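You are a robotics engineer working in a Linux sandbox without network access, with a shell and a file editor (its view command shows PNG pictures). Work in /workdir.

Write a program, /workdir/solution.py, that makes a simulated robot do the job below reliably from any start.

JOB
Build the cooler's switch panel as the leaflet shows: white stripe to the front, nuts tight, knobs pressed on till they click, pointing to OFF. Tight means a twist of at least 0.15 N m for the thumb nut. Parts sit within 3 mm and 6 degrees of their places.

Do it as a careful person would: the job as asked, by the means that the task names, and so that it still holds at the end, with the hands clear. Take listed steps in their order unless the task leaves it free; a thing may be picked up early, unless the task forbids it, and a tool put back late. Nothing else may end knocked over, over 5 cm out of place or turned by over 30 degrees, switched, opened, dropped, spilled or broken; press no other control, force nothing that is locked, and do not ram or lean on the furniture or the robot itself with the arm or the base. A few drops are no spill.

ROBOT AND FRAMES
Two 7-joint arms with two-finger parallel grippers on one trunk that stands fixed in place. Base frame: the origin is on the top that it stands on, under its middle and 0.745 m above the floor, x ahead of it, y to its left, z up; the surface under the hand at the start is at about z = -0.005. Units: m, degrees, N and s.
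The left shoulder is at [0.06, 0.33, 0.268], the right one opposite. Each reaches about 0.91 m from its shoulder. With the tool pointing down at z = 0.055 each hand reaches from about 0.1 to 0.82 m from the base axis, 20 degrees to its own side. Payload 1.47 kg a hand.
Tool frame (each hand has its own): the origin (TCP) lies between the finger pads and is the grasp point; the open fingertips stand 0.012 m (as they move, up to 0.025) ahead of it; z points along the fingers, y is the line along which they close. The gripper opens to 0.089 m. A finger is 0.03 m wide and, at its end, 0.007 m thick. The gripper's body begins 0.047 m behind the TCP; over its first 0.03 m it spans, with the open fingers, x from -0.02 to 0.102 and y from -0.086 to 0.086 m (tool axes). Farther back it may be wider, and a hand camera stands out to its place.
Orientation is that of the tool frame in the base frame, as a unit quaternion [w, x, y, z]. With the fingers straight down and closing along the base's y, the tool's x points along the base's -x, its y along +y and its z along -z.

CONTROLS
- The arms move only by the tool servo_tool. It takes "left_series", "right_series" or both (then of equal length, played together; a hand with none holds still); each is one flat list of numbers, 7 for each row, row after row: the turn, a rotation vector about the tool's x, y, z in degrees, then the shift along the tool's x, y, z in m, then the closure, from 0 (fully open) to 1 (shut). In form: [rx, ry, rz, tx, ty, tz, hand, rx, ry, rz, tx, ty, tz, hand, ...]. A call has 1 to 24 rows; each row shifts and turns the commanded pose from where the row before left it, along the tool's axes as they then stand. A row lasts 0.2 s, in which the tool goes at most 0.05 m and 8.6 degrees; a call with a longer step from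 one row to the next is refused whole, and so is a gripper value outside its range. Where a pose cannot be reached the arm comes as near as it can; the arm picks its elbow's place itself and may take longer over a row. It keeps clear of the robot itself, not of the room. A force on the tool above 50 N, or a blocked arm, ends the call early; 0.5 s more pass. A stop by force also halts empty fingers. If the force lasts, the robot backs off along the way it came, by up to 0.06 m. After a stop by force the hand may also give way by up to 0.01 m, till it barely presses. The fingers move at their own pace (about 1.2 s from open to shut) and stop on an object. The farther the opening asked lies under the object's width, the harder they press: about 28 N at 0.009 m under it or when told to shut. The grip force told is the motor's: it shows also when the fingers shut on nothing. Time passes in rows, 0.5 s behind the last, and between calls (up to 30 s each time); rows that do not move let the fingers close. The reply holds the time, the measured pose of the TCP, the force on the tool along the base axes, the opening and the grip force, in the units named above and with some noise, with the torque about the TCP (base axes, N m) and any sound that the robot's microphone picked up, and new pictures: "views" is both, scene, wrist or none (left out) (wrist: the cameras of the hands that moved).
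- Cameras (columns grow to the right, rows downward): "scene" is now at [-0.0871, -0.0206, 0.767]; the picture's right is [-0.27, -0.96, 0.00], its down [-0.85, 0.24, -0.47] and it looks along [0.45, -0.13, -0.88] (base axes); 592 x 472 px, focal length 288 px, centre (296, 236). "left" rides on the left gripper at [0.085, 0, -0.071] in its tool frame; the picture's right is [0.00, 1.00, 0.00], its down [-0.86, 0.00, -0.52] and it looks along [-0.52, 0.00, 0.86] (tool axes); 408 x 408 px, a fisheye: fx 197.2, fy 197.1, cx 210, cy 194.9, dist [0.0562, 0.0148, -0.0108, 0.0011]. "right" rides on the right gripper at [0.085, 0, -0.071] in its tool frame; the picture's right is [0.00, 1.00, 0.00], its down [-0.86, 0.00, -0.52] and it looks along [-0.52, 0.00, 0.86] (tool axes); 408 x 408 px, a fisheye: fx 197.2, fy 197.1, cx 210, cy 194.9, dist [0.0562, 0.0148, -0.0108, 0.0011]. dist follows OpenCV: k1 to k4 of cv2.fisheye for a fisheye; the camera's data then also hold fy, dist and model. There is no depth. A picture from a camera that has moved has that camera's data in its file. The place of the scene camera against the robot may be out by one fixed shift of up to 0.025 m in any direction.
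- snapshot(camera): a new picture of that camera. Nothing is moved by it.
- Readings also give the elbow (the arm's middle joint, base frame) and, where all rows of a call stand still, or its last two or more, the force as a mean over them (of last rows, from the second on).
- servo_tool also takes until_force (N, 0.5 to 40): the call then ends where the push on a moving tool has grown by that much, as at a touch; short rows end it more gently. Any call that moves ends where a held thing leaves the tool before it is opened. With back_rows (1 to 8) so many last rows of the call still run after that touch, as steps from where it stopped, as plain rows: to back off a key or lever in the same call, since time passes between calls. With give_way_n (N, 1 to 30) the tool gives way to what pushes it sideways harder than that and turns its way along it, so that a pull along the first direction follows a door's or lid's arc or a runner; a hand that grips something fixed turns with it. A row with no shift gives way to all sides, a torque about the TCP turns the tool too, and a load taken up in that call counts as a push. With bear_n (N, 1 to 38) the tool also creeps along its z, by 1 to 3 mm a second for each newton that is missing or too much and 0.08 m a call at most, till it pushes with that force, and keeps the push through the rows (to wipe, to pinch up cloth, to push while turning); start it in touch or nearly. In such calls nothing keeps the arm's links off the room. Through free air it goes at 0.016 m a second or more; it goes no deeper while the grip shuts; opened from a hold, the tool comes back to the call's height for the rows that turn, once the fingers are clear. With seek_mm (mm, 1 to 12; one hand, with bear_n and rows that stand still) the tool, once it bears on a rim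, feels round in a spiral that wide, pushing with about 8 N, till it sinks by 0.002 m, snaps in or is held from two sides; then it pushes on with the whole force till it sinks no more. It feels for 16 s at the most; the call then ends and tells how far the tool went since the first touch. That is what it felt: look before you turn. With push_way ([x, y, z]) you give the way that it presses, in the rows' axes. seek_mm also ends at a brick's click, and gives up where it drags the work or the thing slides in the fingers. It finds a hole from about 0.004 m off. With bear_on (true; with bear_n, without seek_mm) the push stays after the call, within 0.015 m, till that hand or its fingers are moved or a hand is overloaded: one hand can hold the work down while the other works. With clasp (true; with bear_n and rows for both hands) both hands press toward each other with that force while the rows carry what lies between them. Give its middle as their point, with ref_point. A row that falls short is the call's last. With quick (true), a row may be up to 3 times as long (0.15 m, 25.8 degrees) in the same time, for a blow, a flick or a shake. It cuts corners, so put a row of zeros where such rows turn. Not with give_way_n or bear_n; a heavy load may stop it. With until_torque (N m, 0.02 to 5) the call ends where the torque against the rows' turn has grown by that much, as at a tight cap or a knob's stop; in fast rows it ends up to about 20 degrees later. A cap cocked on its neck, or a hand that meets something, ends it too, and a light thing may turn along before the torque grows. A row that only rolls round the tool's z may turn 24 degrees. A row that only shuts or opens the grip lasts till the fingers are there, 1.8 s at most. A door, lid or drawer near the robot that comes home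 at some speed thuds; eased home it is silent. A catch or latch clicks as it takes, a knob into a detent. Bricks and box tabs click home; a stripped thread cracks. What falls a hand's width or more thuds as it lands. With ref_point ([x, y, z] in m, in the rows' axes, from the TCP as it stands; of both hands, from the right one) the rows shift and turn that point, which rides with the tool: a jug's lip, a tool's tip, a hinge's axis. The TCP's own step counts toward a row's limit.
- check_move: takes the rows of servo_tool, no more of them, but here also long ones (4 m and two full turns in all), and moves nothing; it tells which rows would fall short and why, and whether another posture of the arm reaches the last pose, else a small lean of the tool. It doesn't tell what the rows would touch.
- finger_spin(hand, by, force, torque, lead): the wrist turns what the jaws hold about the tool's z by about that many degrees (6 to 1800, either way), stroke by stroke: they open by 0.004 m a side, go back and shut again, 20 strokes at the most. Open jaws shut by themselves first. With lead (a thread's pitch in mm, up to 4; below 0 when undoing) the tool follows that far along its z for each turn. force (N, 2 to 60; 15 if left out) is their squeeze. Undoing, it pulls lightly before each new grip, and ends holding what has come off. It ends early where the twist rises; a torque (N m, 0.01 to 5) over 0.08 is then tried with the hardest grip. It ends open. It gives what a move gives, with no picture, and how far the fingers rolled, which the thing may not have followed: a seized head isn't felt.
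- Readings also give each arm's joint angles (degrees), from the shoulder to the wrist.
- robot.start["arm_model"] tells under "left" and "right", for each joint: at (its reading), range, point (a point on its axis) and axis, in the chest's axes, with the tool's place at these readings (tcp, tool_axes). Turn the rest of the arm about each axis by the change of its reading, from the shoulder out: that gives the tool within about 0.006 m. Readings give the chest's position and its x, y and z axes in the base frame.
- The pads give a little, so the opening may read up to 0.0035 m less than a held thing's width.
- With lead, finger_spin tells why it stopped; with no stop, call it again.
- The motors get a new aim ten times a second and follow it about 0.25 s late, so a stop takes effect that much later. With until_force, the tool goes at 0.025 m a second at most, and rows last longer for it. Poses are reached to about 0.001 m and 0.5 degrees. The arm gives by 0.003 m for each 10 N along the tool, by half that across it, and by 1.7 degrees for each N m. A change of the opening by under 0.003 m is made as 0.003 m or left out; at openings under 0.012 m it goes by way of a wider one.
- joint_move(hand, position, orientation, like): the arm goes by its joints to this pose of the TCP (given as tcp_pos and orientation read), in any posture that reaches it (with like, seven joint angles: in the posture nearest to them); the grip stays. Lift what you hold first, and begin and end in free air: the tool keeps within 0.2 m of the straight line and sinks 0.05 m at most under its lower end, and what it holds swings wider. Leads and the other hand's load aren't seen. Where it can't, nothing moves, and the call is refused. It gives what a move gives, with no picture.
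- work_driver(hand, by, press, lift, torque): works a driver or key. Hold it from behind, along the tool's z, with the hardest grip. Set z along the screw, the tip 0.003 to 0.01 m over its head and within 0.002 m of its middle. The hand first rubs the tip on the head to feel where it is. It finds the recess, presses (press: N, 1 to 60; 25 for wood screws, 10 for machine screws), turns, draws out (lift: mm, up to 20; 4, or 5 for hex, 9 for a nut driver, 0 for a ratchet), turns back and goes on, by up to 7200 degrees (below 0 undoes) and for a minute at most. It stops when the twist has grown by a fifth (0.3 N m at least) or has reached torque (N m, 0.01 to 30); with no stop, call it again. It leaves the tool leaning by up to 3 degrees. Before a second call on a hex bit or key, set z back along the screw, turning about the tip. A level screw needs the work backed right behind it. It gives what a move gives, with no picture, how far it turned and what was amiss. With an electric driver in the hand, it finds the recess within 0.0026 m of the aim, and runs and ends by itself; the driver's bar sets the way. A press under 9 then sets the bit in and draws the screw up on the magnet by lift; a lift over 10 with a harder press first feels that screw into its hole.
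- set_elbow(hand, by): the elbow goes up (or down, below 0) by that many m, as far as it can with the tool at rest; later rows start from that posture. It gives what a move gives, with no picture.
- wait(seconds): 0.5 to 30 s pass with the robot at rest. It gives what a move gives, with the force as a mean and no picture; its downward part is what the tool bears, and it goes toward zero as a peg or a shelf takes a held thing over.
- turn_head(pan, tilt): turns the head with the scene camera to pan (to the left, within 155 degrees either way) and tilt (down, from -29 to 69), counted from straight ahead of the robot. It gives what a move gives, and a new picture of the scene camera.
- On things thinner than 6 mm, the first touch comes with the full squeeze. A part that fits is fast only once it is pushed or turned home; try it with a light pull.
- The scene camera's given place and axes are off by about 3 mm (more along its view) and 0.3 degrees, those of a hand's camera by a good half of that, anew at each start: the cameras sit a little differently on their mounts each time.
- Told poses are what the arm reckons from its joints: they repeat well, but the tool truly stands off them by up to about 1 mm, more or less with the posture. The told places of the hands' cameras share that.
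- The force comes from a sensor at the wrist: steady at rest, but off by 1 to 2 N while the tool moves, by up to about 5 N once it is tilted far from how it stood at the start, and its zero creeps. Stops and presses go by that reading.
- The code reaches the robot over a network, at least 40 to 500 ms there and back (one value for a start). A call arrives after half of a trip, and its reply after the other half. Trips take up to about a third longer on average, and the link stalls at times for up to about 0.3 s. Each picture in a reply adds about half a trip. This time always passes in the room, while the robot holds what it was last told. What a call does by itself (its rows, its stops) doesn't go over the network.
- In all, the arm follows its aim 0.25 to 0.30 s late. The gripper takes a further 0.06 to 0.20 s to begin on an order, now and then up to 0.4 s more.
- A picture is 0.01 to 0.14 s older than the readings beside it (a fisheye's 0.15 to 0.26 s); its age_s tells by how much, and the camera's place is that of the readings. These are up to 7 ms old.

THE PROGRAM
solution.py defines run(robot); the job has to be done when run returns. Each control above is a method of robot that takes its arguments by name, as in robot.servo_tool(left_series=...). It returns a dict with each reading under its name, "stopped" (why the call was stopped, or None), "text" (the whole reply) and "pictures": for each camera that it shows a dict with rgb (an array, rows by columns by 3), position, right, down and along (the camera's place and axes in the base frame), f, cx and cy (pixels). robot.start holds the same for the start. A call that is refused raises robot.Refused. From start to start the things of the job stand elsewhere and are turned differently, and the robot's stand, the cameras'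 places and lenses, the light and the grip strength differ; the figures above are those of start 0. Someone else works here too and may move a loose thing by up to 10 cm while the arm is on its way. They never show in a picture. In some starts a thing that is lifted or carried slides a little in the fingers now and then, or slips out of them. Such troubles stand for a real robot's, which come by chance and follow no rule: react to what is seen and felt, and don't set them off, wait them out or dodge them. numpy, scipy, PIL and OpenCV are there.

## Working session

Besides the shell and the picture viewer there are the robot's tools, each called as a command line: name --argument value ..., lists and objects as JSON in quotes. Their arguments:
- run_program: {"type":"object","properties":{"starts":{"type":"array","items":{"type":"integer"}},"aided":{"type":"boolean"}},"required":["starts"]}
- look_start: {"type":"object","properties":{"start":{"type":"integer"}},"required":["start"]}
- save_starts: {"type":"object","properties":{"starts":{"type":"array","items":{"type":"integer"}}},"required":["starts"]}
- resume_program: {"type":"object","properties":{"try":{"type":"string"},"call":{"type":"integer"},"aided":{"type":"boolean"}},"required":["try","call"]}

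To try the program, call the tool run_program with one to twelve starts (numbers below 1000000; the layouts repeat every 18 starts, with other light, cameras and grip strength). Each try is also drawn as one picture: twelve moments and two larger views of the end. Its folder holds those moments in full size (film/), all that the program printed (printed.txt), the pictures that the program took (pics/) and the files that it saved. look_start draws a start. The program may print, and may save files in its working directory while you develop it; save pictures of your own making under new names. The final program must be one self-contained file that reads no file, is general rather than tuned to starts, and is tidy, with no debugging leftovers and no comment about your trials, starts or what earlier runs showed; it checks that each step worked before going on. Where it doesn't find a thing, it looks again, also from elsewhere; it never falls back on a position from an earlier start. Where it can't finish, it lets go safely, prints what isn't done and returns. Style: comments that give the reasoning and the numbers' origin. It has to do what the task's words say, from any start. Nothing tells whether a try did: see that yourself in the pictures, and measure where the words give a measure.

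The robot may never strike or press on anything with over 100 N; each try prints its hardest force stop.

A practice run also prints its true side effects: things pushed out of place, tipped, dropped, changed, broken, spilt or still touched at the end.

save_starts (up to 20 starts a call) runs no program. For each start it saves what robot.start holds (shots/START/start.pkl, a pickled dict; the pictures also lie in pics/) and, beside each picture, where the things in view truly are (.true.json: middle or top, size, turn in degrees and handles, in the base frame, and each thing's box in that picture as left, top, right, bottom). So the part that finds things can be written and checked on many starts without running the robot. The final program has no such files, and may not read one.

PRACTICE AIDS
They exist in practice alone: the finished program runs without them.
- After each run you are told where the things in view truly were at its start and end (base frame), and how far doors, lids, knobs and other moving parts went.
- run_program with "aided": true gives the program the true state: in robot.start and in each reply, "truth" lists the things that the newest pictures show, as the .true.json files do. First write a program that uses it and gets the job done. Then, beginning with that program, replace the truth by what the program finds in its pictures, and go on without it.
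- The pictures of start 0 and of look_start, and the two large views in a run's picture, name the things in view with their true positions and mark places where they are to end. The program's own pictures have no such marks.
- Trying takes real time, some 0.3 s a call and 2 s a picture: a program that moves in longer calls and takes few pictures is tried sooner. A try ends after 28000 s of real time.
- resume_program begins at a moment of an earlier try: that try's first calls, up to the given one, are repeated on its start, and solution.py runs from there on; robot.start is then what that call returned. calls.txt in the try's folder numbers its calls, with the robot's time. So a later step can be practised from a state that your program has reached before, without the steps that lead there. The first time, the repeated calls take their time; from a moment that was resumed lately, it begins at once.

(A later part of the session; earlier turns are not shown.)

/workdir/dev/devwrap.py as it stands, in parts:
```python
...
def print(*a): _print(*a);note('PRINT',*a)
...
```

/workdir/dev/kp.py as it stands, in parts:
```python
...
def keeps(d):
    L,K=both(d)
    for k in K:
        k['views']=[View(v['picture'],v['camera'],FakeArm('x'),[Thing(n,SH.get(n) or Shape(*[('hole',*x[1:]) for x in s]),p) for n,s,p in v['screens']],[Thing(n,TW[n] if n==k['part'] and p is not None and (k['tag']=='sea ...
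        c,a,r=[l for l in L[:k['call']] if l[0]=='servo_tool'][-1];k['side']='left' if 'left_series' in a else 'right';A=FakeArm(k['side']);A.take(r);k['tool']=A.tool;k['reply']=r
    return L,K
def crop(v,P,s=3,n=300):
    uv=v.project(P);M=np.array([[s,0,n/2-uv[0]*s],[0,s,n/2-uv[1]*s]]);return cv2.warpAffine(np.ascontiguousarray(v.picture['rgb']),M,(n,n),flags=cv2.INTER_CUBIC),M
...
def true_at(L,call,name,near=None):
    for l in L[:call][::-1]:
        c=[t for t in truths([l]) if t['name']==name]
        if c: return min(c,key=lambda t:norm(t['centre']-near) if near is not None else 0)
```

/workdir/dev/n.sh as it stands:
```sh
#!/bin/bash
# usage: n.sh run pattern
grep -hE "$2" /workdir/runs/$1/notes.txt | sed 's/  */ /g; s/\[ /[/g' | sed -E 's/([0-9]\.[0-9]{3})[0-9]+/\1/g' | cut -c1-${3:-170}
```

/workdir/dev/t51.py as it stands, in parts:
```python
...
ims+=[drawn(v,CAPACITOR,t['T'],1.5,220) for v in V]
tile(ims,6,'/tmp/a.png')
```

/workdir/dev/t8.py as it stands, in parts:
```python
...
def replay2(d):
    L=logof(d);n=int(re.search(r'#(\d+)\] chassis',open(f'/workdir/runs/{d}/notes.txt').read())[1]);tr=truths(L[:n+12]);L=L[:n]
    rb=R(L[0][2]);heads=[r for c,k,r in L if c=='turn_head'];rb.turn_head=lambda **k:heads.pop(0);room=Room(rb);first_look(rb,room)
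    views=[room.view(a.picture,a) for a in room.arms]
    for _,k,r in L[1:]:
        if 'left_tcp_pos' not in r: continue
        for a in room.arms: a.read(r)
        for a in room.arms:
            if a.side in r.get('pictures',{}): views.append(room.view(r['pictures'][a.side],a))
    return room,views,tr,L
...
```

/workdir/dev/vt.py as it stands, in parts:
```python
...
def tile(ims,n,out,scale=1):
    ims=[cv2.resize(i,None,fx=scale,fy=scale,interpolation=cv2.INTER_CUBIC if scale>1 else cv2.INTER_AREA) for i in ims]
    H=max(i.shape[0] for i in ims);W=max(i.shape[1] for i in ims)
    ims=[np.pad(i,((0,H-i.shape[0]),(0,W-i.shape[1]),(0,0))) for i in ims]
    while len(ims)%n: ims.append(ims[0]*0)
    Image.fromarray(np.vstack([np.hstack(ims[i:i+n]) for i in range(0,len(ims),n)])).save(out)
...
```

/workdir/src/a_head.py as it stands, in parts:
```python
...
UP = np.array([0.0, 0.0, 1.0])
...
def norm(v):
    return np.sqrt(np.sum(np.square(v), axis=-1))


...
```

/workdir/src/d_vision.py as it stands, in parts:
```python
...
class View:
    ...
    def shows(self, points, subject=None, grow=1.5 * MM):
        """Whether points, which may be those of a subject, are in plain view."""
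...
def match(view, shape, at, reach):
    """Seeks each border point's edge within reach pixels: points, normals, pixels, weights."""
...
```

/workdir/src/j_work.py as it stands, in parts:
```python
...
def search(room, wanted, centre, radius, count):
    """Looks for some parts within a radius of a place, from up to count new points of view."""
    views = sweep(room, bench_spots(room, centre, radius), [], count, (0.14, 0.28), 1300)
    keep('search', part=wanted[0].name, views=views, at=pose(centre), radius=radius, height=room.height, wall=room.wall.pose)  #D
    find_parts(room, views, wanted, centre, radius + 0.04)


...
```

run_program --starts '[70,71,72,73,74,75,76,77,78,79,67,69]' --aided true

```text
start 70: the program ran to its end; ended at 1699 s after 990 calls; force stops 0; side effects: none; picture: runs/021_start70/film.png
truly, at the start (base frame, m): blue switch middle [0.434, 0.509, 0.016], turned -145.0 degrees; black switch middle [0.723, 0.473, 0.016], turned -144.0 degrees; yellow switch middle [0.58, 0.341, 0.016], turned -151.0 degrees; capacitor middle [0.602, 0.264, 0.007], turned -152.0 degrees; pilot lamp middle [0.357, 0.407, 0.012], turned 60.0 degrees; fuse holder middle [0.457, 0.651, 0.012], turned -94.0 degrees; face plate middle [0.439, 0.135, 0.009], turned 43.0 degrees; thumb nut middle [0.236, 0.049, 0.003], turned -31.0 degrees; thumb nut middle [0.232, -0.077, 0.003], turned -8.0 degrees; pointer knob middle [0.114, 0.154, 0.005], turned -75.0 degrees; pointer knob middle [0.152, 0.015, 0.005], turned -148.0 degrees; pointer knob middle [0.103, -0.057, 0.005], turned -93.0 degrees; panel leaflet middle [0.606, 0.037, 0.129], turned -132.0 degrees; panel chassis middle [0.359, 0.262, 0.027], turned -132.0 degrees
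truly, at the end (base frame, m): pilot lamp middle [0.384, 0.289, 0.023], turned -24.0 degrees; fuse holder middle [0.335, 0.235, 0.023], turned -102.0 degrees; face plate middle [0.359, 0.263, 0.02], turned -132.0 degrees; thumb nut middle [0.268, 0.16, 0.04], turned -54.0 degrees; thumb nut middle [0.451, 0.364, 0.04], turned 58.0 degrees; pointer knob middle [0.359, 0.263, 0.045], turned -133.0 degrees; pointer knob middle [0.407, 0.316, 0.045], turned -132.0 degrees; pointer knob middle [0.311, 0.209, 0.045], turned -132.0 degrees
Trying again: (test) let go of the black switch.
Trying again: the right arm has no clear way.
Trying again: (test) let go of the fuse holder.
Trying again: the right arm has no clear way.
Trying again: (test) let go of the pilot lamp.
Trying again: the right arm has no clear way.
Trying again: (test) let go of the capacitor.
Trying again: the right arm has no clear way.
Trying again: (test) let go of the face plate.
Trying again: the right arm has no clear way.
Trying again: the right arm has no clear way.
Trying again: (test) let go of the pointer knob.
Trying again: the right arm has no clear way.
Trying again: the right arm has no clear way.
Trying again: the right arm has no clear way.
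Trying again: the right arm has no clear way.
Trying again: the right arm has no clear way.
Trying again: the right arm has no clear way.
The panel is built.

start 71: the program ran to its end; ended at 644 s after 199 calls; force stops 0; side effects: none; picture: runs/021_start71/film.png
truly, at the start (base frame, m): blue switch middle [0.287, -0.109, 0.016], turned -55.0 degrees; black switch middle [0.186, -0.006, 0.016], turned 69.0 degrees; yellow switch middle [0.177, -0.137, 0.016], turned 148.0 degrees; capacitor middle [0.394, -0.249, 0.007], turned -48.0 degrees; pilot lamp middle [0.367, -0.196, 0.012], turned 180.0 degrees; fuse holder middle [0.235, -0.083, 0.012], turned -51.0 degrees; face plate middle [0.295, -0.347, 0.009], turned -93.0 degrees; thumb nut middle [0.38, -0.513, 0.003], turned -38.0 degrees; thumb nut middle [0.382, -0.593, 0.003], turned 111.0 degrees; pointer knob middle [0.141, -0.541, 0.005], turned -29.0 degrees; pointer knob middle [0.164, -0.635, 0.005], turned -111.0 degrees; pointer knob middle [0.317, -0.639, 0.005], turned 123.0 degrees; panel leaflet middle [0.534, -0.312, 0.129], turned -94.0 degrees; panel chassis middle [0.214, -0.332, 0.027], turned -95.0 degrees
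truly, at the end (base frame, m): blue switch middle [0.287, -0.109, 0.016], turned -55.0 degrees; black switch middle [0.186, -0.006, 0.016], turned 69.0 degrees; yellow switch middle [0.25, -0.401, 0.021], turned 157.0 degrees; capacitor middle [0.394, -0.249, 0.007], turned -48.0 degrees; pilot lamp middle [0.367, -0.196, 0.012], turned 180.0 degrees; fuse holder middle [0.235, -0.083, 0.012], turned -51.0 degrees; face plate middle [0.296, -0.348, 0.009], turned -92.0 degrees; thumb nut middle [0.38, -0.513, 0.003], turned -38.0 degrees; thumb nut middle [0.382, -0.593, 0.003], turned 111.0 degrees; pointer knob middle [0.141, -0.541, 0.005], turned -29.0 degrees; pointer knob middle [0.164, -0.635, 0.005], turned -111.0 degrees; pointer knob middle [0.317, -0.639, 0.005], turned 123.0 degrees
Trying again: (test) let go of the yellow switch.
Trying again: no hand can bring what looks like the yellow switch to its seat.
Trying again: no hand can bring what looks like the yellow switch to its seat.
Trying again: no hand can bring what looks like the yellow switch to its seat.
Stopped, because the yellow switch is nowhere to be found within reach.  Not done: yellow switch, black switch, blue switch, fuse holder, pilot lamp, capacitor, face plate, thumb nut, thumb nut, pointer knob, pointer knob, pointer knob.

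start 72: the program ran to its end; ended at 726 s after 328 calls; force stops 0; side effects: none; picture: runs/021_start72/film.png
truly, at the start (base frame, m): blue switch middle [0.057, -0.129, 0.012], turned -38.0 degrees; black switch middle [0.157, 0.031, 0.012], turned 91.0 degrees; yellow switch middle [0.215, -0.022, 0.012], turned 100.0 degrees; capacitor middle [0.263, 0.204, 0.003], turned 14.0 degrees; pilot lamp middle [0.139, -0.088, 0.008], turned 14.0 degrees; fuse holder middle [0.125, -0.023, 0.008], turned -141.0 degrees; face plate middle [0.41, -0.101, 0.005], turned -47.0 degrees; thumb nut middle [0.523, -0.268, -0.001], turned 109.0 degrees; thumb nut middle [0.549, -0.355, -0.001], turned 61.0 degrees; pointer knob middle [0.439, -0.429, 0.001], turned -90.0 degrees; pointer knob middle [0.505, -0.527, 0.001], turned -93.0 degrees; pointer knob middle [0.686, -0.517, 0.001], turned -7.0 degrees; panel leaflet middle [0.546, 0.038, 0.125], turned -44.0 degrees; panel chassis middle [0.351, -0.242, 0.023], turned -43.0 degrees
truly, at the end (base frame, m): blue switch middle [0.057, -0.129, 0.012], turned -38.0 degrees; black switch middle [0.354, -0.238, 0.028], turned -74.0 degrees; yellow switch middle [0.405, -0.288, 0.023], turned -43.0 degrees; capacitor middle [0.263, 0.204, 0.003], turned 14.0 degrees; pilot lamp middle [0.139, -0.088, 0.008], turned 14.0 degrees; fuse holder middle [0.125, -0.023, 0.008], turned -141.0 degrees; face plate middle [0.41, -0.101, 0.005], turned -47.0 degrees; thumb nut middle [0.523, -0.268, -0.001], turned 109.0 degrees; thumb nut middle [0.549, -0.355, -0.001], turned 61.0 degrees; pointer knob middle [0.439, -0.429, 0.001], turned -90.0 degrees; pointer knob middle [0.505, -0.527, 0.001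], turned -93.0 degrees; pointer knob middle [0.686, -0.517, 0.001], turned -7.0 degrees
Trying again: (test) let go of the yellow switch.
Trying again: (test) let go of the black switch.
Trying again: the fingers shut to 16 mm, which is not the width of the black switch.
Trying again: the fingers shut to 18 mm, which is not the width of the black switch.
Stopped, because twenty goes did not do it.  Not done: black switch, blue switch, fuse holder, pilot lamp, capacitor, face plate, thumb nut, thumb nut, pointer knob, pointer knob, pointer knob.

start 73: the program ran to its end; ended at 895 s after 393 calls; force stops 0; side effects: none; picture: runs/021_start73/film.png
truly, at the start (base frame, m): blue switch middle [0.124, 0.648, 0.017], turned -55.0 degrees; black switch middle [0.229, 0.69, 0.017], turned 91.0 degrees; yellow switch middle [0.069, 0.541, 0.017], turned 40.0 degrees; capacitor middle [0.084, 0.443, 0.007], turned 104.0 degrees; pilot lamp middle [0.268, 0.626, 0.012], turned 152.0 degrees; fuse holder middle [0.231, 0.738, 0.013], turned 112.0 degrees; face plate middle [0.324, 0.423, 0.01], turned -89.0 degrees; thumb nut middle [0.318, 0.111, 0.004], turned 14.0 degrees; thumb nut middle [0.34, 0.027, 0.004], turned 21.0 degrees; pointer knob middle [0.338, 0.2, 0.006], turned -64.0 degrees; pointer knob middle [0.241, 0.114, 0.006], turned -104.0 degrees; pointer knob middle [0.18, -0.024, 0.006], turned -67.0 degrees; panel leaflet middle [0.495, 0.221, 0.129], turned -88.0 degrees; panel chassis middle [0.224, 0.33, 0.027], turned -86.0 degrees
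truly, at the end (base frame, m): blue switch middle [0.225, 0.402, 0.028], turned -86.0 degrees; black switch middle [0.229, 0.33, 0.028], turned -86.0 degrees; yellow switch middle [0.234, 0.258, 0.028], turned -86.0 degrees; capacitor middle [0.084, 0.443, 0.007], turned 104.0 degrees; pilot lamp middle [0.268, 0.626, 0.012], turned 152.0 degrees; fuse holder middle [0.109, 0.267, 0.005], turned -155.0 degrees; face plate middle [0.324, 0.423, 0.01], turned -89.0 degrees; thumb nut middle [0.318, 0.111, 0.004], turned 14.0 degrees; thumb nut middle [0.34, 0.027, 0.004], turned 21.0 degrees; pointer knob middle [0.338, 0.2, 0.006], turned -64.0 degrees; pointer knob middle [0.241, 0.114, 0.006], turned -104.0 degrees; pointer knob middle [0.18, -0.024, 0.006], turned -67.0 degrees
Trying again: (test) let go of the black switch.
Trying again: the left arm refuses the move.
Trying again: (test) let go of the fuse holder.
Trying again: no hand can bring what looks like the fuse holder to its seat.
Trying again: no hand can bring what looks like the fuse holder to its seat.
Trying again: no hand can bring what looks like the fuse holder to its seat.
Trying again: no hand can bring what looks like the fuse holder to its seat.
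Stopped, because the fuse holder is nowhere to be found within reach.  Not done: fuse holder, pilot lamp, capacitor, face plate, thumb nut, thumb nut, pointer knob, pointer knob, pointer knob.

start 74: the program ran to its end; ended at 503 s after 160 calls; force stops 0; side effects: none; picture: runs/021_start74/film.png
truly, at the start (base frame, m): blue switch middle [0.317, -0.023, 0.016], turned -24.0 degrees; black switch middle [0.102, -0.02, 0.016], turned 111.0 degrees; yellow switch middle [0.251, -0.09, 0.016], turned 142.0 degrees; capacitor middle [0.217, 0.027, 0.006], turned -56.0 degrees; pilot lamp middle [0.477, -0.074, 0.011], turned 146.0 degrees; fuse holder middle [0.062, 0.082, 0.012], turned 163.0 degrees; face plate middle [0.455, -0.193, 0.008], turned -51.0 degrees; thumb nut middle [0.617, -0.29, 0.003], turned -55.0 degrees; thumb nut middle [0.691, -0.326, 0.003], turned 13.0 degrees; pointer knob middle [0.565, -0.388, 0.005], turned 4.0 degrees; pointer knob middle [0.455, -0.547, 0.005], turned -97.0 degrees; pointer knob middle [0.536, -0.586, 0.005], turned -27.0 degrees; panel leaflet middle [0.575, 0.007, 0.128], turned -48.0 degrees; panel chassis middle [0.37, -0.259, 0.026], turned -47.0 degrees
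truly, at the end (base frame, m): blue switch middle [0.317, -0.023, 0.016], turned -24.0 degrees; black switch middle [0.102, -0.02, 0.016], turned 111.0 degrees; yellow switch middle [0.453, -0.267, 0.007], turned 38.0 degrees; capacitor middle [0.217, 0.027, 0.006], turned -56.0 degrees; pilot lamp middle [0.477, -0.074, 0.011], turned 146.0 degrees; fuse holder middle [0.062, 0.082, 0.012], turned 163.0 degrees; face plate middle [0.456, -0.193, 0.008], turned -51.0 degrees; thumb nut middle [0.617, -0.29, 0.003], turned -55.0 degrees; thumb nut middle [0.691, -0.326, 0.003], turned 13.0 degrees; pointer knob middle [0.565, -0.388, 0.005], turned 4.0 degrees; pointer knob middle [0.455, -0.547, 0.005], turned -97.0 degrees; pointer knob middle [0.536, -0.586, 0.005], turned -27.0 degrees
Trying again: (test) let go of the yellow switch.
Trying again: the hand does not get down to the yellow switch.
Trying again: no hand can bring what looks like the yellow switch to its seat.
Trying again: no hand can bring what looks like the yellow switch to its seat.
Trying again: no hand can bring what looks like the yellow switch to its seat.
Stopped, because the yellow switch is nowhere to be found within reach.  Not done: yellow switch, black switch, blue switch, fuse holder, pilot lamp, capacitor, face plate, thumb nut, thumb nut, pointer knob, pointer knob, pointer knob.

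start 75: the program ran to its end; ended at 1443 s after 660 calls; force stops 0; side effects: none; picture: runs/021_start75/film.png
truly, at the start (base frame, m): blue switch middle [0.194, -0.023, 0.012], turned 48.0 degrees; black switch middle [0.076, -0.133, 0.012], turned -100.0 degrees; yellow switch middle [0.207, -0.107, 0.012], turned -114.0 degrees; capacitor middle [0.214, 0.064, 0.003], turned 65.0 degrees; pilot lamp middle [0.062, 0.117, 0.008], turned 142.0 degrees; fuse holder middle [0.108, -0.183, 0.008], turned 173.0 degrees; face plate middle [0.383, -0.138, 0.005], turned -54.0 degrees; thumb nut middle [0.52, -0.285, -0.001], turned 50.0 degrees; thumb nut middle [0.636, -0.382, -0.001], turned 13.0 degrees; pointer knob middle [0.576, -0.359, 0.001], turned -48.0 degrees; pointer knob middle [0.429, -0.54, 0.001], turned -61.0 degrees; pointer knob middle [0.603, -0.487, 0.001], turned -61.0 degrees; panel leaflet middle [0.55, -0.024, 0.125], turned -39.0 degrees; panel chassis middle [0.355, -0.258, 0.023], turned -49.0 degrees
truly, at the end (base frame, m): blue switch middle [0.31, -0.202, 0.023], turned -49.0 degrees; black switch middle [0.357, -0.257, 0.023], turned -49.0 degrees; yellow switch middle [0.405, -0.311, 0.023], turned -49.0 degrees; capacitor middle [0.282, -0.176, 0.014], turned 131.0 degrees; pilot lamp middle [0.331, -0.232, 0.019], turned 67.0 degrees; fuse holder middle [0.378, -0.287, 0.019], turned -176.0 degrees; face plate middle [0.439, -0.222, 0.005], turned -51.0 degrees; thumb nut middle [0.539, -0.274, -0.001], turned 55.0 degrees; thumb nut middle [0.636, -0.382, -0.001], turned 13.0 degrees; pointer knob middle [0.576, -0.359, 0.001], turned -48.0 degrees; pointer knob middle [0.429, -0.54, 0.001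], turned -61.0 degrees; pointer knob middle [0.603, -0.487, 0.001], turned -61.0 degrees
Trying again: (test) let go of the yellow switch.
Trying again: (test) let go of the blue switch.
Trying again: (test) let go of the pilot lamp.
Trying again: the fingers shut to 16 mm, which is not the width of the pilot lamp.
Trying again: the fingers shut to 16 mm, which is not the width of the pilot lamp.
Trying again: (test) let go of the face plate.
Stopped, because the face plate is nowhere to be found within reach.  Not done: face plate, thumb nut, thumb nut, pointer knob, pointer knob, pointer knob.

start 76: the program ran to its end; ended at 796 s after 498 calls; force stops 0; side effects: none; picture: runs/021_start76/film.png
truly, at the start (base frame, m): blue switch middle [0.179, 0.083, 0.016], turned -139.0 degrees; black switch middle [0.116, 0.154, 0.016], turned -136.0 degrees; yellow switch middle [0.21, -0.009, 0.016], turned -131.0 degrees; capacitor middle [0.238, 0.066, 0.007], turned -154.0 degrees; pilot lamp middle [0.315, 0.007, 0.012], turned -64.0 degrees; fuse holder middle [0.274, 0.183, 0.012], turned 157.0 degrees; face plate middle [0.42, -0.138, 0.009], turned -30.0 degrees; thumb nut middle [0.568, -0.288, 0.003], turned 26.0 degrees; thumb nut middle [0.607, -0.251, 0.003], turned 81.0 degrees; pointer knob middle [0.422, -0.395, 0.005], turned -4.0 degrees; pointer knob middle [0.525, -0.431, 0.005], turned -66.0 degrees; pointer knob middle [0.595, -0.492, 0.005], turned -63.0 degrees; panel leaflet middle [0.574, 0.027, 0.129], turned -45.0 degrees; panel chassis middle [0.331, -0.209, 0.027], turned -44.0 degrees
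truly, at the end (base frame, m): blue switch middle [0.282, -0.157, 0.027], turned -43.0 degrees; black switch middle [0.334, -0.206, 0.027], turned -43.0 degrees; yellow switch middle [0.386, -0.257, 0.027], turned -43.0 degrees; capacitor middle [0.238, 0.066, 0.007], turned -154.0 degrees; pilot lamp middle [0.279, -0.279, 0.003], turned -38.0 degrees; fuse holder middle [0.358, -0.235, 0.023], turned 161.0 degrees; face plate middle [0.42, -0.138, 0.009], turned -30.0 degrees; thumb nut middle [0.568, -0.288, 0.003], turned 26.0 degrees; thumb nut middle [0.607, -0.251, 0.003], turned 81.0 degrees; pointer knob middle [0.422, -0.395, 0.005], turned -4.0 degrees; pointer knob middle [0.525, -0.431, 0.005], turned -66.0 degrees; pointer knob middle [0.595, -0.492, 0.005], turned -63.0 degrees
Trying again: (test) let go of the black switch.
Trying again: (test) let go of the fuse holder.
Trying again: the fingers shut to 17 mm, which is not the width of the fuse holder.
Trying again: (test) let go of the pilot lamp.
Trying again: the fingers shut to 16 mm, which is not the width of the pilot lamp.
Trying again: the fingers shut to 16 mm, which is not the width of the pilot lamp.
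Trying again: the right arm refuses the move.
Trying again: the right arm refuses the move.
Trying again: the right arm refuses the move.
Trying again: the right arm refuses the move.
Trying again: the right arm refuses the move.
Trying again: the right arm refuses the move.
Trying again: the right arm refuses the move.
Trying again: the right arm refuses the move.
Trying again: the right arm refuses the move.
Trying again: the right arm refuses the move.
Trying again: the right arm refuses the move.
Trying again: the right arm refuses the move.
Trying again: the right arm refuses the move.
Trying again: the right arm refuses the move.
Trying again: the right arm refuses the move.
Trying again: the right arm refuses the move.
Trying again: the right arm refuses the move.
Stopped, because twenty goes did not do it.  Not done: pilot lamp, capacitor, face plate, thumb nut, thumb nut, pointer knob, pointer knob, pointer knob.

start 77: the program ran to its end; ended at 1864 s after 1064 calls; force stops 0; side effects: none; picture: runs/021_start77/film.png
truly, at the start (base frame, m): blue switch middle [0.226, 0.052, 0.013], turned -90.0 degrees; black switch middle [0.052, 0.129, 0.013], turned 44.0 degrees; yellow switch middle [0.131, -0.166, 0.013], turned 58.0 degrees; capacitor middle [0.313, 0.038, 0.003], turned 8.0 degrees; pilot lamp middle [0.093, -0.089, 0.008], turned -160.0 degrees; fuse holder middle [0.339, -0.153, 0.009], turned -149.0 degrees; face plate middle [0.481, -0.149, 0.006], turned -42.0 degrees; thumb nut middle [0.552, -0.352, 0.0], turned 39.0 degrees; thumb nut middle [0.584, -0.304, 0.0], turned 38.0 degrees; pointer knob middle [0.393, -0.401, 0.002], turned -11.0 degrees; pointer knob middle [0.464, -0.454, 0.002], turned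 -76.0 degrees; pointer knob middle [0.629, -0.525, 0.002], turned -66.0 degrees; panel leaflet middle [0.599, -0.014, 0.125], turned -44.0 degrees; panel chassis middle [0.329, -0.227, 0.023], turned -44.0 degrees
truly, at the end (base frame, m): pilot lamp middle [0.305, -0.203, 0.019], turned -174.0 degrees; fuse holder middle [0.356, -0.253, 0.02], turned -74.0 degrees; face plate middle [0.331, -0.227, 0.017], turned -44.0 degrees; thumb nut middle [0.429, -0.323, 0.037], turned -155.0 degrees; thumb nut middle [0.232, -0.133, 0.037], turned 76.0 degrees; pointer knob middle [0.279, -0.177, 0.042], turned -43.0 degrees; pointer knob middle [0.382, -0.277, 0.042], turned -44.0 degrees; pointer knob middle [0.33, -0.228, 0.042], turned -44.0 degrees
Trying again: the fingers shut to 0 mm, which is not the width of the yellow switch.
Trying again: (test) let go of the yellow switch.
Trying again: (test) let go of the black switch.
Trying again: no hand can bring what looks like the capacitor to its seat.
Trying again: (test) let go of the capacitor.
Trying again: (test) let go of the thumb nut.
Trying again: (test) let go of the pointer knob.
Trying again: (test) let go of the pointer knob.
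Trying again: the pointer knob slipped out of the fingers.
The panel is built.

start 78: the program ran to its end; ended at 1001 s after 436 calls; force stops 0; side effects: none; picture: runs/021_start78/film.png
truly, at the start (base frame, m): blue switch middle [0.539, 0.456, 0.016], turned -131.0 degrees; black switch middle [0.68, 0.414, 0.016], turned -121.0 degrees; yellow switch middle [0.456, 0.496, 0.016], turned -144.0 degrees; capacitor middle [0.505, 0.284, 0.007], turned 23.0 degrees; pilot lamp middle [0.435, 0.424, 0.012], turned 75.0 degrees; fuse holder middle [0.602, 0.54, 0.012], turned -54.0 degrees; face plate middle [0.382, 0.032, 0.009], turned 43.0 degrees; thumb nut middle [0.243, 0.01, 0.003], turned -2.0 degrees; thumb nut middle [0.186, -0.062, 0.003], turned -38.0 degrees; pointer knob middle [0.172, 0.219, 0.005], turned -100.0 degrees; pointer knob middle [0.163, 0.008, 0.005], turned 168.0 degrees; pointer knob middle [0.103, -0.024, 0.005], turned -152.0 degrees; panel leaflet middle [0.57, -0.009, 0.129], turned -139.0 degrees; panel chassis middle [0.351, 0.242, 0.027], turned -139.0 degrees
truly, at the end (base frame, m): blue switch middle [0.408, 0.287, 0.027], turned -138.0 degrees; black switch middle [0.354, 0.24, 0.027], turned -139.0 degrees; yellow switch middle [0.3, 0.193, 0.027], turned -139.0 degrees; capacitor middle [0.505, 0.284, 0.007], turned 23.0 degrees; pilot lamp middle [0.435, 0.424, 0.012], turned 75.0 degrees; fuse holder middle [0.332, 0.215, 0.02], turned 0.0 degrees; face plate middle [0.382, 0.032, 0.009], turned 43.0 degrees; thumb nut middle [0.243, 0.01, 0.003], turned -2.0 degrees; thumb nut middle [0.186, -0.062, 0.003], turned -38.0 degrees; pointer knob middle [0.172, 0.219, 0.005], turned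 -100.0 degrees; pointer knob middle [0.163, 0.008, 0.005], turned 168.0 degrees; pointer knob middle [0.103, -0.024, 0.005], turned -152.0 degrees
Trying again: the black switch slipped out of the fingers.
Trying again: (test) let go of the fuse holder.
Trying again: the fingers shut to 0 mm, which is not the width of the fuse holder.
Trying again: no hand can bring what looks like the fuse holder to its seat.
Trying again: the hand does not get down to the fuse holder.
Trying again: the hand does not get down to the fuse holder.
Trying again: the hand does not get down to the fuse holder.
Trying again: the hand does not get down to the fuse holder.
Trying again: the hand does not get down to the fuse holder.
Trying again: the hand does not get down to the fuse holder.
Trying again: no hand can bring what looks like the fuse holder to its seat.
Trying again: no hand can bring what looks like the fuse holder to its seat.
Trying again: no hand can bring what looks like the fuse holder to its seat.
Trying again: no hand can bring what looks like the fuse holder to its seat.
Stopped, because the fuse holder is nowhere to be found within reach.  Not done: fuse holder, pilot lamp, capacitor, face plate, thumb nut, thumb nut, pointer knob, pointer knob, pointer knob.

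start 79: the program ran to its end; ended at 795 s after 362 calls; force stops 0; side effects: none; picture: runs/021_start79/film.png
truly, at the start (base frame, m): blue switch middle [0.022, -0.089, 0.02], turned -43.0 degrees; yellow switch middle [0.086, -0.118, 0.02], turned -10.0 degrees; capacitor middle [0.319, -0.29, 0.01], turned -122.0 degrees; pilot lamp middle [0.047, 0.226, 0.015], turned 18.0 degrees; fuse holder middle [0.043, -0.159, 0.016], turned -118.0 degrees; face plate middle [0.368, -0.086, 0.013], turned -27.0 degrees; thumb nut middle [0.5, -0.24, 0.007], turned 50.0 degrees; thumb nut middle [0.586, -0.334, 0.007], turned 70.0 degrees; pointer knob middle [0.402, -0.337, 0.009], turned 19.0 degrees; pointer knob middle [0.51, -0.378, 0.009], turned 177.0 degrees; pointer knob middle [0.656, -0.353, 0.009], turned -13.0 degrees; panel leaflet middle [0.542, 0.015, 0.133], turned -40.0 degrees; panel chassis middle [0.281, -0.163, 0.03], turned -44.0 degrees
truly, at the end (base frame, m): blue switch middle [0.022, -0.089, 0.02], turned -43.0 degrees; yellow switch middle [0.238, 0.171, 0.02], turned -3.0 degrees; capacitor middle [0.319, -0.29, 0.01], turned -122.0 degrees; pilot lamp middle [0.047, 0.226, 0.015], turned 18.0 degrees; fuse holder middle [0.043, -0.159, 0.016], turned -118.0 degrees; face plate middle [0.368, -0.086, 0.013], turned -27.0 degrees; thumb nut middle [0.5, -0.24, 0.007], turned 50.0 degrees; thumb nut middle [0.586, -0.334, 0.007], turned 70.0 degrees; pointer knob middle [0.402, -0.337, 0.009], turned 19.0 degrees; pointer knob middle [0.51, -0.378, 0.009], turned 177.0 degrees; pointer knob middle [0.656, -0.353, 0.009], turned -13.0 degrees
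Trying again: (test) let go of the yellow switch.
Trying again: the yellow switch slipped out of the fingers.
Trying again: the yellow switch stops 13 mm too high.
Trying again: the yellow switch stops 12 mm too high.
Trying again: the yellow switch stops 15 mm too high.
Trying again: the yellow switch stops 13 mm too high.
Trying again: the right hand does not see the seat.
Stopped, because twenty goes did not do it.  Not done: yellow switch, black switch, blue switch, fuse holder, pilot lamp, capacitor, face plate, thumb nut, thumb nut, pointer knob, pointer knob, pointer knob.

start 67: the program ran to its end; ended at 1642 s after 663 calls; force stops 0; side effects: none; picture: runs/021_start67/film.png
truly, at the start (base frame, m): blue switch middle [0.164, 0.297, 0.012], turned -164.0 degrees; black switch middle [0.313, 0.464, 0.012], turned 145.0 degrees; yellow switch middle [0.144, 0.115, 0.012], turned -96.0 degrees; capacitor middle [0.295, 0.172, 0.003], turned -91.0 degrees; pilot lamp middle [0.385, -0.063, 0.008], turned 102.0 degrees; fuse holder middle [0.405, 0.235, 0.008], turned 96.0 degrees; face plate middle [0.33, -0.041, 0.005], turned -90.0 degrees; thumb nut middle [0.38, -0.258, -0.001], turned 10.0 degrees; thumb nut middle [0.364, -0.367, -0.001], turned 19.0 degrees; pointer knob middle [0.172, -0.179, 0.001], turned -38.0 degrees; pointer knob middle [0.276, -0.283, 0.001], turned -161.0 degrees; pointer knob middle [0.232, -0.403, 0.001], turned -42.0 degrees; panel leaflet middle [0.549, -0.074, 0.125], turned -88.0 degrees; panel chassis middle [0.251, -0.015, 0.023], turned -91.0 degrees
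truly, at the end (base frame, m): blue switch middle [0.258, 0.057, 0.023], turned -91.0 degrees; black switch middle [0.256, -0.015, 0.023], turned -91.0 degrees; yellow switch middle [0.255, -0.087, 0.023], turned -91.0 degrees; capacitor middle [0.295, 0.172, 0.003], turned -91.0 degrees; pilot lamp middle [0.385, -0.063, 0.008], turned 102.0 degrees; fuse holder middle [0.288, -0.074, 0.007], turned 179.0 degrees; face plate middle [0.33, -0.041, 0.005], turned -90.0 degrees; thumb nut middle [0.38, -0.258, -0.001], turned 10.0 degrees; thumb nut middle [0.364, -0.367, -0.001], turned 19.0 degrees; pointer knob middle [0.172, -0.179, 0.001], turned -38.0 degrees; pointer knob middle [0.276, -0.283, 0.001], turned -161.0 degrees; pointer knob middle [0.232, -0.403, 0.001], turned -42.0 degrees
Trying again: (test) let go of the black switch.
Trying again: the fingers shut to 28 mm, which is not the width of the black switch.
Trying again: the fingers shut to 34 mm, which is not the width of the black switch.
Trying again: the hand does not get down to the black switch.
Trying again: the left arm has no clear way.
Trying again: the fingers shut to 34 mm, which is not the width of the black switch.
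Trying again: the left arm has no clear way.
Trying again: the right hand does not reach far enough.
Trying again: the right hand does not reach far enough.
Trying again: the hand does not get down to the blue switch.
Trying again: (test) let go of the fuse holder.
Trying again: the fingers shut to 0 mm, which is not the width of the fuse holder.
Trying again: no hand can bring what looks like the fuse holder to its seat.
Trying again: no hand can bring what looks like the fuse holder to its seat.
Trying again: no hand can bring what looks like the fuse holder to its seat.
Trying again: no hand can bring what looks like the fuse holder to its seat.
Trying again: no hand can bring what looks like the fuse holder to its seat.
Trying again: no hand can bring what looks like the fuse holder to its seat.
Trying again: no hand can bring what looks like the fuse holder to its seat.
Trying again: no hand can bring what looks like the fuse holder to its seat.
Trying again: no hand can bring what looks like the fuse holder to its seat.
Trying again: no hand can bring what looks like the fuse holder to its seat.
Trying again: no hand can bring what looks like the fuse holder to its seat.
Trying again: no hand can bring what looks like the fuse holder to its seat.
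Trying again: the right arm has no clear way.
Stopped, because twenty goes did not do it.  Not done: fuse holder, pilot lamp, capacitor, face plate, thumb nut, thumb nut, pointer knob, pointer knob, pointer knob.

start 69: the program ran to its end; ended at 1973 s after 1105 calls; force stops 0; side effects: none; picture: runs/021_start69/film.png
truly, at the start (base frame, m): blue switch middle [0.187, -0.034, 0.015], turned -104.0 degrees; black switch middle [0.023, -0.115, 0.015], turned 176.0 degrees; yellow switch middle [0.137, -0.118, 0.015], turned -82.0 degrees; capacitor middle [0.253, -0.098, 0.006], turned -27.0 degrees; pilot lamp middle [0.066, -0.031, 0.011], turned -77.0 degrees; fuse holder middle [0.133, -0.278, 0.011], turned 52.0 degrees; face plate middle [0.462, -0.237, 0.008], turned 136.0 degrees; thumb nut middle [0.542, -0.409, 0.002], turned 29.0 degrees; thumb nut middle [0.619, -0.397, 0.002], turned 17.0 degrees; pointer knob middle [0.385, -0.5, 0.004], turned -13.0 degrees; pointer knob middle [0.55, -0.476, 0.004], turned -92.0 degrees; pointer knob middle [0.611, -0.515, 0.004], turned -44.0 degrees; panel leaflet middle [0.606, -0.133, 0.128], turned -50.0 degrees; panel chassis middle [0.327, -0.272, 0.026], turned -51.0 degrees
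truly, at the end (base frame, m): face plate middle [0.328, -0.272, 0.019], turned -51.0 degrees; thumb nut middle [0.241, -0.166, 0.039], turned 89.0 degrees; thumb nut middle [0.414, -0.378, 0.039], turned 15.0 degrees; pointer knob middle [0.265, -0.181, 0.048], turned -54.0 degrees; pointer knob middle [0.282, 0.019, 0.014], turned 13.0 degrees; pointer knob middle [0.282, -0.216, 0.044], turned -50.0 degrees
Trying again: (test) let go of the blue switch.
Trying again: the left hand does not reach far enough.
Trying again: (test) let go of the pilot lamp.
Trying again: (test) let go of the capacitor.
Trying again: (test) let go of the pointer knob.
Trying again: (test) let go of the pointer knob.
Trying again: (test) let go of the pointer knob.
Trying again: the fingers shut to 40 mm, which is not the width of the pointer knob.
Trying again: the right arm has no clear way.
Stopped, because twenty goes did not do it.  Not done: pointer knob, pointer knob.
```

```bash
cd /workdir/dev && cat > t53.py <<'E'
from kp import *
import re
ims=[]
for d in sorted(glob.glob('/workdir/runs/'+sys.argv[1])):
    L,K=keeps(d.split('/')[-1]);N=[(int(m[1]),m[2]) for l in open(d+'/notes.txt') for m in [re.match(r'\[\d+/\d+#(\d+)\] (.*)',l)] if m]
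    for i,(c,t) in enumerate(N):
        if not t.startswith('LETGO'): continue
        name=t[6:t.index(' <')];rest=N[i+1:];j=next((j for j,(_,u) in enumerate(rest) if u.startswith('sits')),None);seg=rest[:j]
        f=next((u for _,u in seg if u.startswith('found')),'');m=re.search(r'(\S+) <.* l(\S+)> (T.*)',f)
        print(d[-2:],c,name[:6],'OK ' if j is not None else 'BAD',sum(u.startswith('PLAN') for _,u in seg),m and (m[1][:4],m[2],m[3]))
E
python t53.py '021*'
```

```text
67 78 black  OK  8 ('0.57', '90.0', 'T[-0.2 -0.7 -13.7 y-95.6 l90]')
67 341 fuse h BAD 7 ('0.28', '93.0', 'T[-0.5 -4.1 -28.6 y171.5 l98]')
69 102 blue s OK  2 ('0.70', '0.0', 'T[0.7 1.8 1.3 y0.1 l0]')
69 243 pilot  OK  2 ('0.62', '93.0', 'T[0.5 1.0 -12.0 y9.9 l97]')
69 332 capaci OK  5 ('0.56', '90.0', 'T[0.6 1.9 -7.3 y118.7 l90]')
69 697 pointe OK  12 ('0.38', '180.0', 'T[0.6 -0.3 -16.5 y37.0 l180]')
69 721 pointe OK  11 ('0.38', '180.0', 'T[0.6 -0.3 -16.5 y37.0 l180]')
69 745 pointe OK  10 ('0.38', '180.0', 'T[0.6 -0.3 -16.5 y37.0 l180]')
70 69 black  OK  4 ('0.69', '90.0', 'T[-0.3 -0.7 -13.7 y-145.5 l90]')
70 224 fuse h OK  3 ('0.53', '0.0', 'T[0.3 -1.0 0.7 y-91.8 l0]')
70 306 pilot  OK  3 ('0.78', '93.0', 'T[0.8 -0.1 -11.3 y-163.0 l97]')
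70 396 capaci OK  4 ('0.45', '90.0', 'T[-0.2 0.8 -9.0 y-135.0 l0]')
70 499 face p OK  3 ('0.56', '0.0', 'T[0.5 -0.3 0.4 y-0.5 l0]')
70 847 pointe OK  4 None
71 42 yellow BAD 3 ('0.38', '90.0', 'T[-0.6 0.6 -16.1 y-8.5 l95]')
72 43 yellow OK  3 ('0.44', '90.0', 'T[1.4 -0.5 -15.6 y-3.6 l90]')
72 157 black  BAD 19 ('0.50', '90.0', 'T[9.3 9.7 -7.3 y165.6 l17]')
73 97 black  OK  4 ('0.28', '117.0', 'T[-1.8 0.9 -41.1 y8.5 l109]')
73 269 fuse h BAD 0 ('0.48', '93.0', 'T[1.2 0.2 -13.2 y-153.9 l98]')
74 39 yellow BAD 1 ('0.37', '117.0', 'T[0.7 2.0 -42.4 y-4.7 l117]')
75 41 yellow OK  1 ('0.52', '0.0', 'T[0.5 0.6 2.3 y-0.4 l0]')
75 140 blue s OK  17 ('0.33', '117.0', 'T[0.3 5.6 -20.0 y7.5 l25]')
75 352 pilot  OK  7 ('0.63', '93.0', 'T[-1.1 0.5 -9.2 y21.6 l51]')
75 572 face p BAD 0 None
76 85 black  OK  2 ('0.64', '90.0', 'T[1.1 0.5 -13.4 y-145.2 l90]')
76 209 fuse h OK  3 ('0.74', '93.0', 'T[-0.3 -0.5 -14.1 y-176.9 l98]')
76 316 pilot  BAD 19 ('0.73', '93.0', 'T[-0.1 -0.0 -12.0 y5.5 l97]')
77 84 yellow OK  1 ('0.55', '0.0', 'T[1.7 -1.3 1.0 y0.6 l0]')
77 147 black  OK  1 ('0.55', '0.0', 'T[-0.4 -1.5 1.0 y-0.3 l0]')
77 322 capaci OK  2 ('0.47', '0.0', 'T[-0.9 1.3 3.3 y-1.3 l0]')
77 541 thumb  OK  2 ('0.69', '90.0', 'T[-1.7 -0.4 -13.8 y0.2 l90]')
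77 697 pointe OK  2 None
77 721 pointe OK  1 None
78 162 fuse h BAD 13 ('0.46', '93.0', 'T[0.9 0.4 -18.7 y78.9 l116]')
79 50 yellow BAD 19 ('0.44', '90.0', 'T[-0.5 0.6 -14.4 y-148.2 l90]')
```

```bash
cd /workdir/dev && cat > t54.py <<'E'
from kp import *
# usage: run:call ...  shows the first search after each call, about the true part, with the found pose drawn
ims=[]
for a in sys.argv[1:]:
    d,c=a.split(':');L,K=keeps(d);k=next(k for k in K if k['call']>int(c) and k['tag'] in('search','measure'))
    t=true_at(L,k['call'],k['part'],k['at'][:3,3]);P=np.array(t['centre'])
    V=sorted([v for v in k['views'] if v.shows(P[None]+0.01*UP)[0]] or k['views'],key=lambda v:norm(v.eye-P))
    for v in (V[0],V[min(1,len(V)-1)]):
        im=crop(v,P,(0.7 if 'plate' in k['part'] else 2.2)*norm(v.eye-P)/0.2,190)[0];cv2.putText(im,a[-6:],(2,12),0,0.4,(255,255,0));ims.append(im)
tile(ims,8,'/tmp/a.png')
E
python t54.py 021_start67:341 021_start71:42 021_start72:157 021_start73:269 021_start74:39 021_start75:140 021_start75:352 021_start75:572 021_start76:316 021_start78:162 021_start79:50 021_start69:1090
```

```text
(no output)
```

View /tmp/a.png

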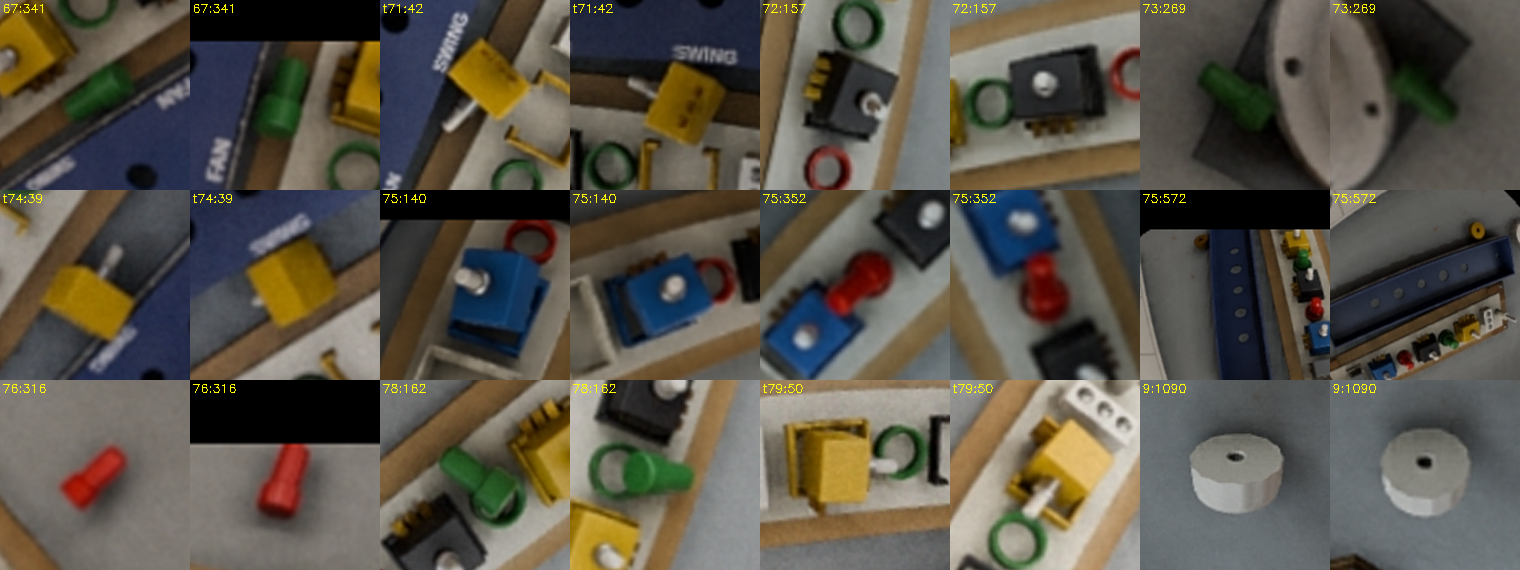

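```bash
cd /workdir/dev && ./n.sh 021_start76 'PLAN|REFUS|refused|PRINT|move' 230 | awk -F'[#\\]]' '$2>355' | head -12; echo; ./n.sh 021_start79 'PLAN|PRINT|measure|grip|touch|found y|seat' 150 | awk -F'[#\\]]' '$2>60' | head -24;  ./n.sh 021_start79 'PLAN|PRINT|measure|grip|touch|found y|seat' 150 | tail -5; echo; ./n.sh 021_start70 'PLAN|PRINT|move' 170 | grep -B3 -A2 -m1 'no clear'
```

```text
[647/803#356] PRINT Trying again: the fingers shut to 16 mm, which is not the width of the pilot lamp.
[647/805#356] PLAN pilot lamp right 656.1 False <[0. 22.2 36.5] y90.0 l145.0> [12. -88. -90. 162. 143. -58. 111.] [160. 28. -94. 154. -2. 6. -123.]
[651/808#358] move left [0.414 0.018 0.236] [41. 0. 0. 115. -0. 65. 118.] off 1.465
[653/809#359] move left [0.141 0.102 0.580] [70. -22. 0. 75. 0. 127. 118.] off 5
[653/815#359] REFUSAL joint_move it found no way there; nothing moved
[653/815#359] refused right [28.9 -22. 0.5 75. 0.3 127. -9. ] [20.403 -55.147 -44.634 118.709 71.705 34.691 51. ]
[659/823#360] move right [0.387 -0.248 0.169] [14. -22. 0. 148. 0. 53. 85.] off 1.865
[662/824#361] move right [0.397 -0.593 0.690] [20. -55. -45. 119. 72. 35. 51.] off 19.3
[665/826#362] move right [0.316 -0.730 0.290] [16. -72. -67. 141. 107. -11. 81.] off 1.221
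[665/826#362] REFUSAL joint_move it found no way there; nothing moved
[665/826#362] refused right [15.8 -70.5 -67.2 140.6 107.4 -10.5 81.6] [11.906 -88.294 -89.768 162.419 143.110 -57.617 111. ]
[668/828#363] move right [0.240 -0.465 0.103] [13. -84. -84. 157. 134. -46. 104.] off 2.85

[153/395#63] found yellow switch 0.445 <[341.2 -221.6 25.4] y-94.8 l90.0> T[-0.5 0.6 -14.4 y-148.2 l90]
[153/397#63] PLAN yellow switch left 186.2 False <[18.4 0. 25. ] y60.4 l90.0> [67. 30. -5. 94. 3. 56. 12.] [70. -35. -0. 167. -0. 48. 20.]
[196/429#70] measure yellow switch 2 0.331 0.463 <[341.1 -219.1 21.2] y58.2 l90.0> 4.929 180 T[5.9 3.4 -10.2 y58.8 l90]
[196/437#70] PLAN yellow switch left 217.7 False <[-22.4 0. 25. ] y-108.2 l90.0> [66. 30. -3. 95. 2. 55. 12.] [69. -35. -2. 167. -1. 48. -12.]
[210/457#76] measure yellow switch 2 0.304 0.393 <[327.8 -207.4 27.6] y-131.0 l117.0> 18.83 154.6 T[-8.8 14.8 -16.6 y-112.0 l90]
[210/464#76] PLAN yellow switch left 175.2 False <[-0. -22.1 17.3] y-90.0 l78.0> [58. 59. 5. 43. 1. 92. 20.] [72. -19. -9. 153. 3. 59. 21.]
[224/486#82] measure yellow switch 2 0.594 0.751 <[340.8 -220.9 24.5] y-95.5 l90.0> 19.06 167.7 T[-0.3 -0.1 -13.5 y-147.5 l90]
[224/492#82] PLAN yellow switch left 191 False <[18.4 0. 25. ] y83.7 l90.0> [66. 30. -3. 95. 2. 55. 12.] [71. -35. -1. 167. -1. 48. 20.]
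[240/517#88] measure yellow switch 2 0.416 0.556 <[341. -220.4 29.9] y43.8 l117.0> 5.381 92.21 T[1.0 5.9 -18.9 y73.2 l90]
[240/526#88] PLAN yellow switch left 138.7 False <[-0. -15.8 17. ] y90.0 l63.0> [67. 31. -4. 94. 2. 56. 16.] [68. -36. 0. 168. 0. 48. -8.]
[254/548#94] measure yellow switch 2 0.362 0.498 <[341.5 -219. 22.5] y59.2 l90.0> 7.459 93.87 T[5.7 3.6 -11.5 y57.8 l90]
[254/556#94] PLAN yellow switch left 211.3 False <[-22.4 -0. 25. ] y-175.4 l90.0> [59. 30. 5. 95. -3. 55. 16.] [67. -35. 0. 167. 0. 48. -12.]
[268/574#100] measure yellow switch 2 0.351 0.515 <[344.3 -221.5 20.2] y-91.9 l90.0> 4.401 180 T[-2.7 1.0 -9.2 y-151.1 l90]
[268/578#100] PLAN yellow switch left 221.2 False <[22.4 0. 25. ] y-59.8 l90.0> [64. 30. -1. 94. 1. 56. 16.] [69. -35. 1. 167. 1. 48. -8.]
[281/599#106] measure yellow switch 2 0.352 0.525 <[342.6 -220. 24.7] y59.5 l90.0> 5.087 180 T[4.7 4.7 -13.7 y57.5 l90]
[281/607#106] PLAN yellow switch left 190.8 False <[-18.4 0. 25. ] y101.5 l90.0> [60. 30. 4. 95. -2. 56. 16.] [67. -35. 1. 167. 1. 48. -12.]
[294/631#112] measure yellow switch 2 0.413 0.574 <[344.7 -221.7 20.5] y-91.0 l90.0> 5.027 180 T[-2.8 1.4 -9.5 y-152.0 l90]
[294/638#112] PLAN yellow switch left 221 False <[22.4 -0. 25. ] y85.1 l90.0> [66. 31. -4. 94. 2. 56. 16.] [70. -35. -0. 167. -0. 48. 24.]
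[308/660#118] measure yellow switch 2 0.323 0.429 <[341.7 -222. 18.4] y-139.7 l90.0> 3.58 90.06 T[2.2 3.7 -7.4 y-103.3 l90]
[308/667#118] PLAN yellow switch left 222 False <[-0. 24.2 25. ] y157.8 l90.0> [67. 30. -5. 94. 3. 56. 12.] [67. -35. 1. 167. 1. 48. -12.]
[322/685#124] measure yellow switch 2 0.354 0.503 <[341. -219.2 21.6] y58.8 l90.0> 4.248 90 T[6.1 3.7 -10.6 y58.2 l90]
[322/691#124] PLAN yellow switch left 215.8 False <[-22.4 -0. 25. ] y120.5 l90.0> [67. 30. -5. 95. 3. 55. 12.] [68. -35. -0. 167. -0. 48. -12.]
[335/709#130] measure yellow switch 2 0.402 0.505 <[344.8 -225.2 27.6] y40.6 l117.0> 9.271 93.19 T[-3.5 10.1 -16.6 y76.4 l90]
[335/714#130] PLAN yellow switch left 219.6 False <[-0. -24.2 12.7] y90.0 l63.0> [67. 32. -5. 92. 3. 56. 12.] [70. -35. -1. 168. -1. 48. 20.]
[762/1285#341] grip yellow switch 0.029 [-0.232 0.659 0.454] [0.2 0. 0.2]
[772/1296#347] seat 2 0.157 <[0.6 -1. -2.9] y-0.0 l0.0>
[772/1296#347] PRINT Trying again: the right hand does not see the seat.
[772/1296#347] PRINT Stopped, because twenty goes did not do it. Not done: yellow switch, black switch, blue switch, fuse holder, pilot lamp, capacito
[789/1310#357] touch 3 [0.153 -0.012 0.695] [0.3 -0.1 0.8] T[-0.2 0.6 0.9 y0.3 l0]

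[249/397#137] PLAN black switch right 60.83 True <[0. 0. 35.1] y-180.0 l180.0> [45. -10. 1. 148. 0. 42. -44.] [62. 45. 1. 70. -1. 65. 16.]
[253/399#139] move left [0.273 -0.101 0.207] [64. 3. 0. 116. -0. 60. 144.] off 0.278
[255/401#140] move left [0.092 0.090 0.580] [82. -22. 0. 75. 0. 127. 144.] off 5.6
[255/410#140] PRINT Trying again: the right arm has no clear way.
[255/413#140] PLAN black switch left 89.79 True <[0. 0. 34.9] y90.0 l180.0> [59. 10. -1. 125. 0. 45. 57.] [19. -22. -6. 159. -3. 43. -27.]
[262/417#142] move left [0.313 -0.071 0.115 ] [59. 10. -1. 125. 0. 45. 57.] off 1.644
```

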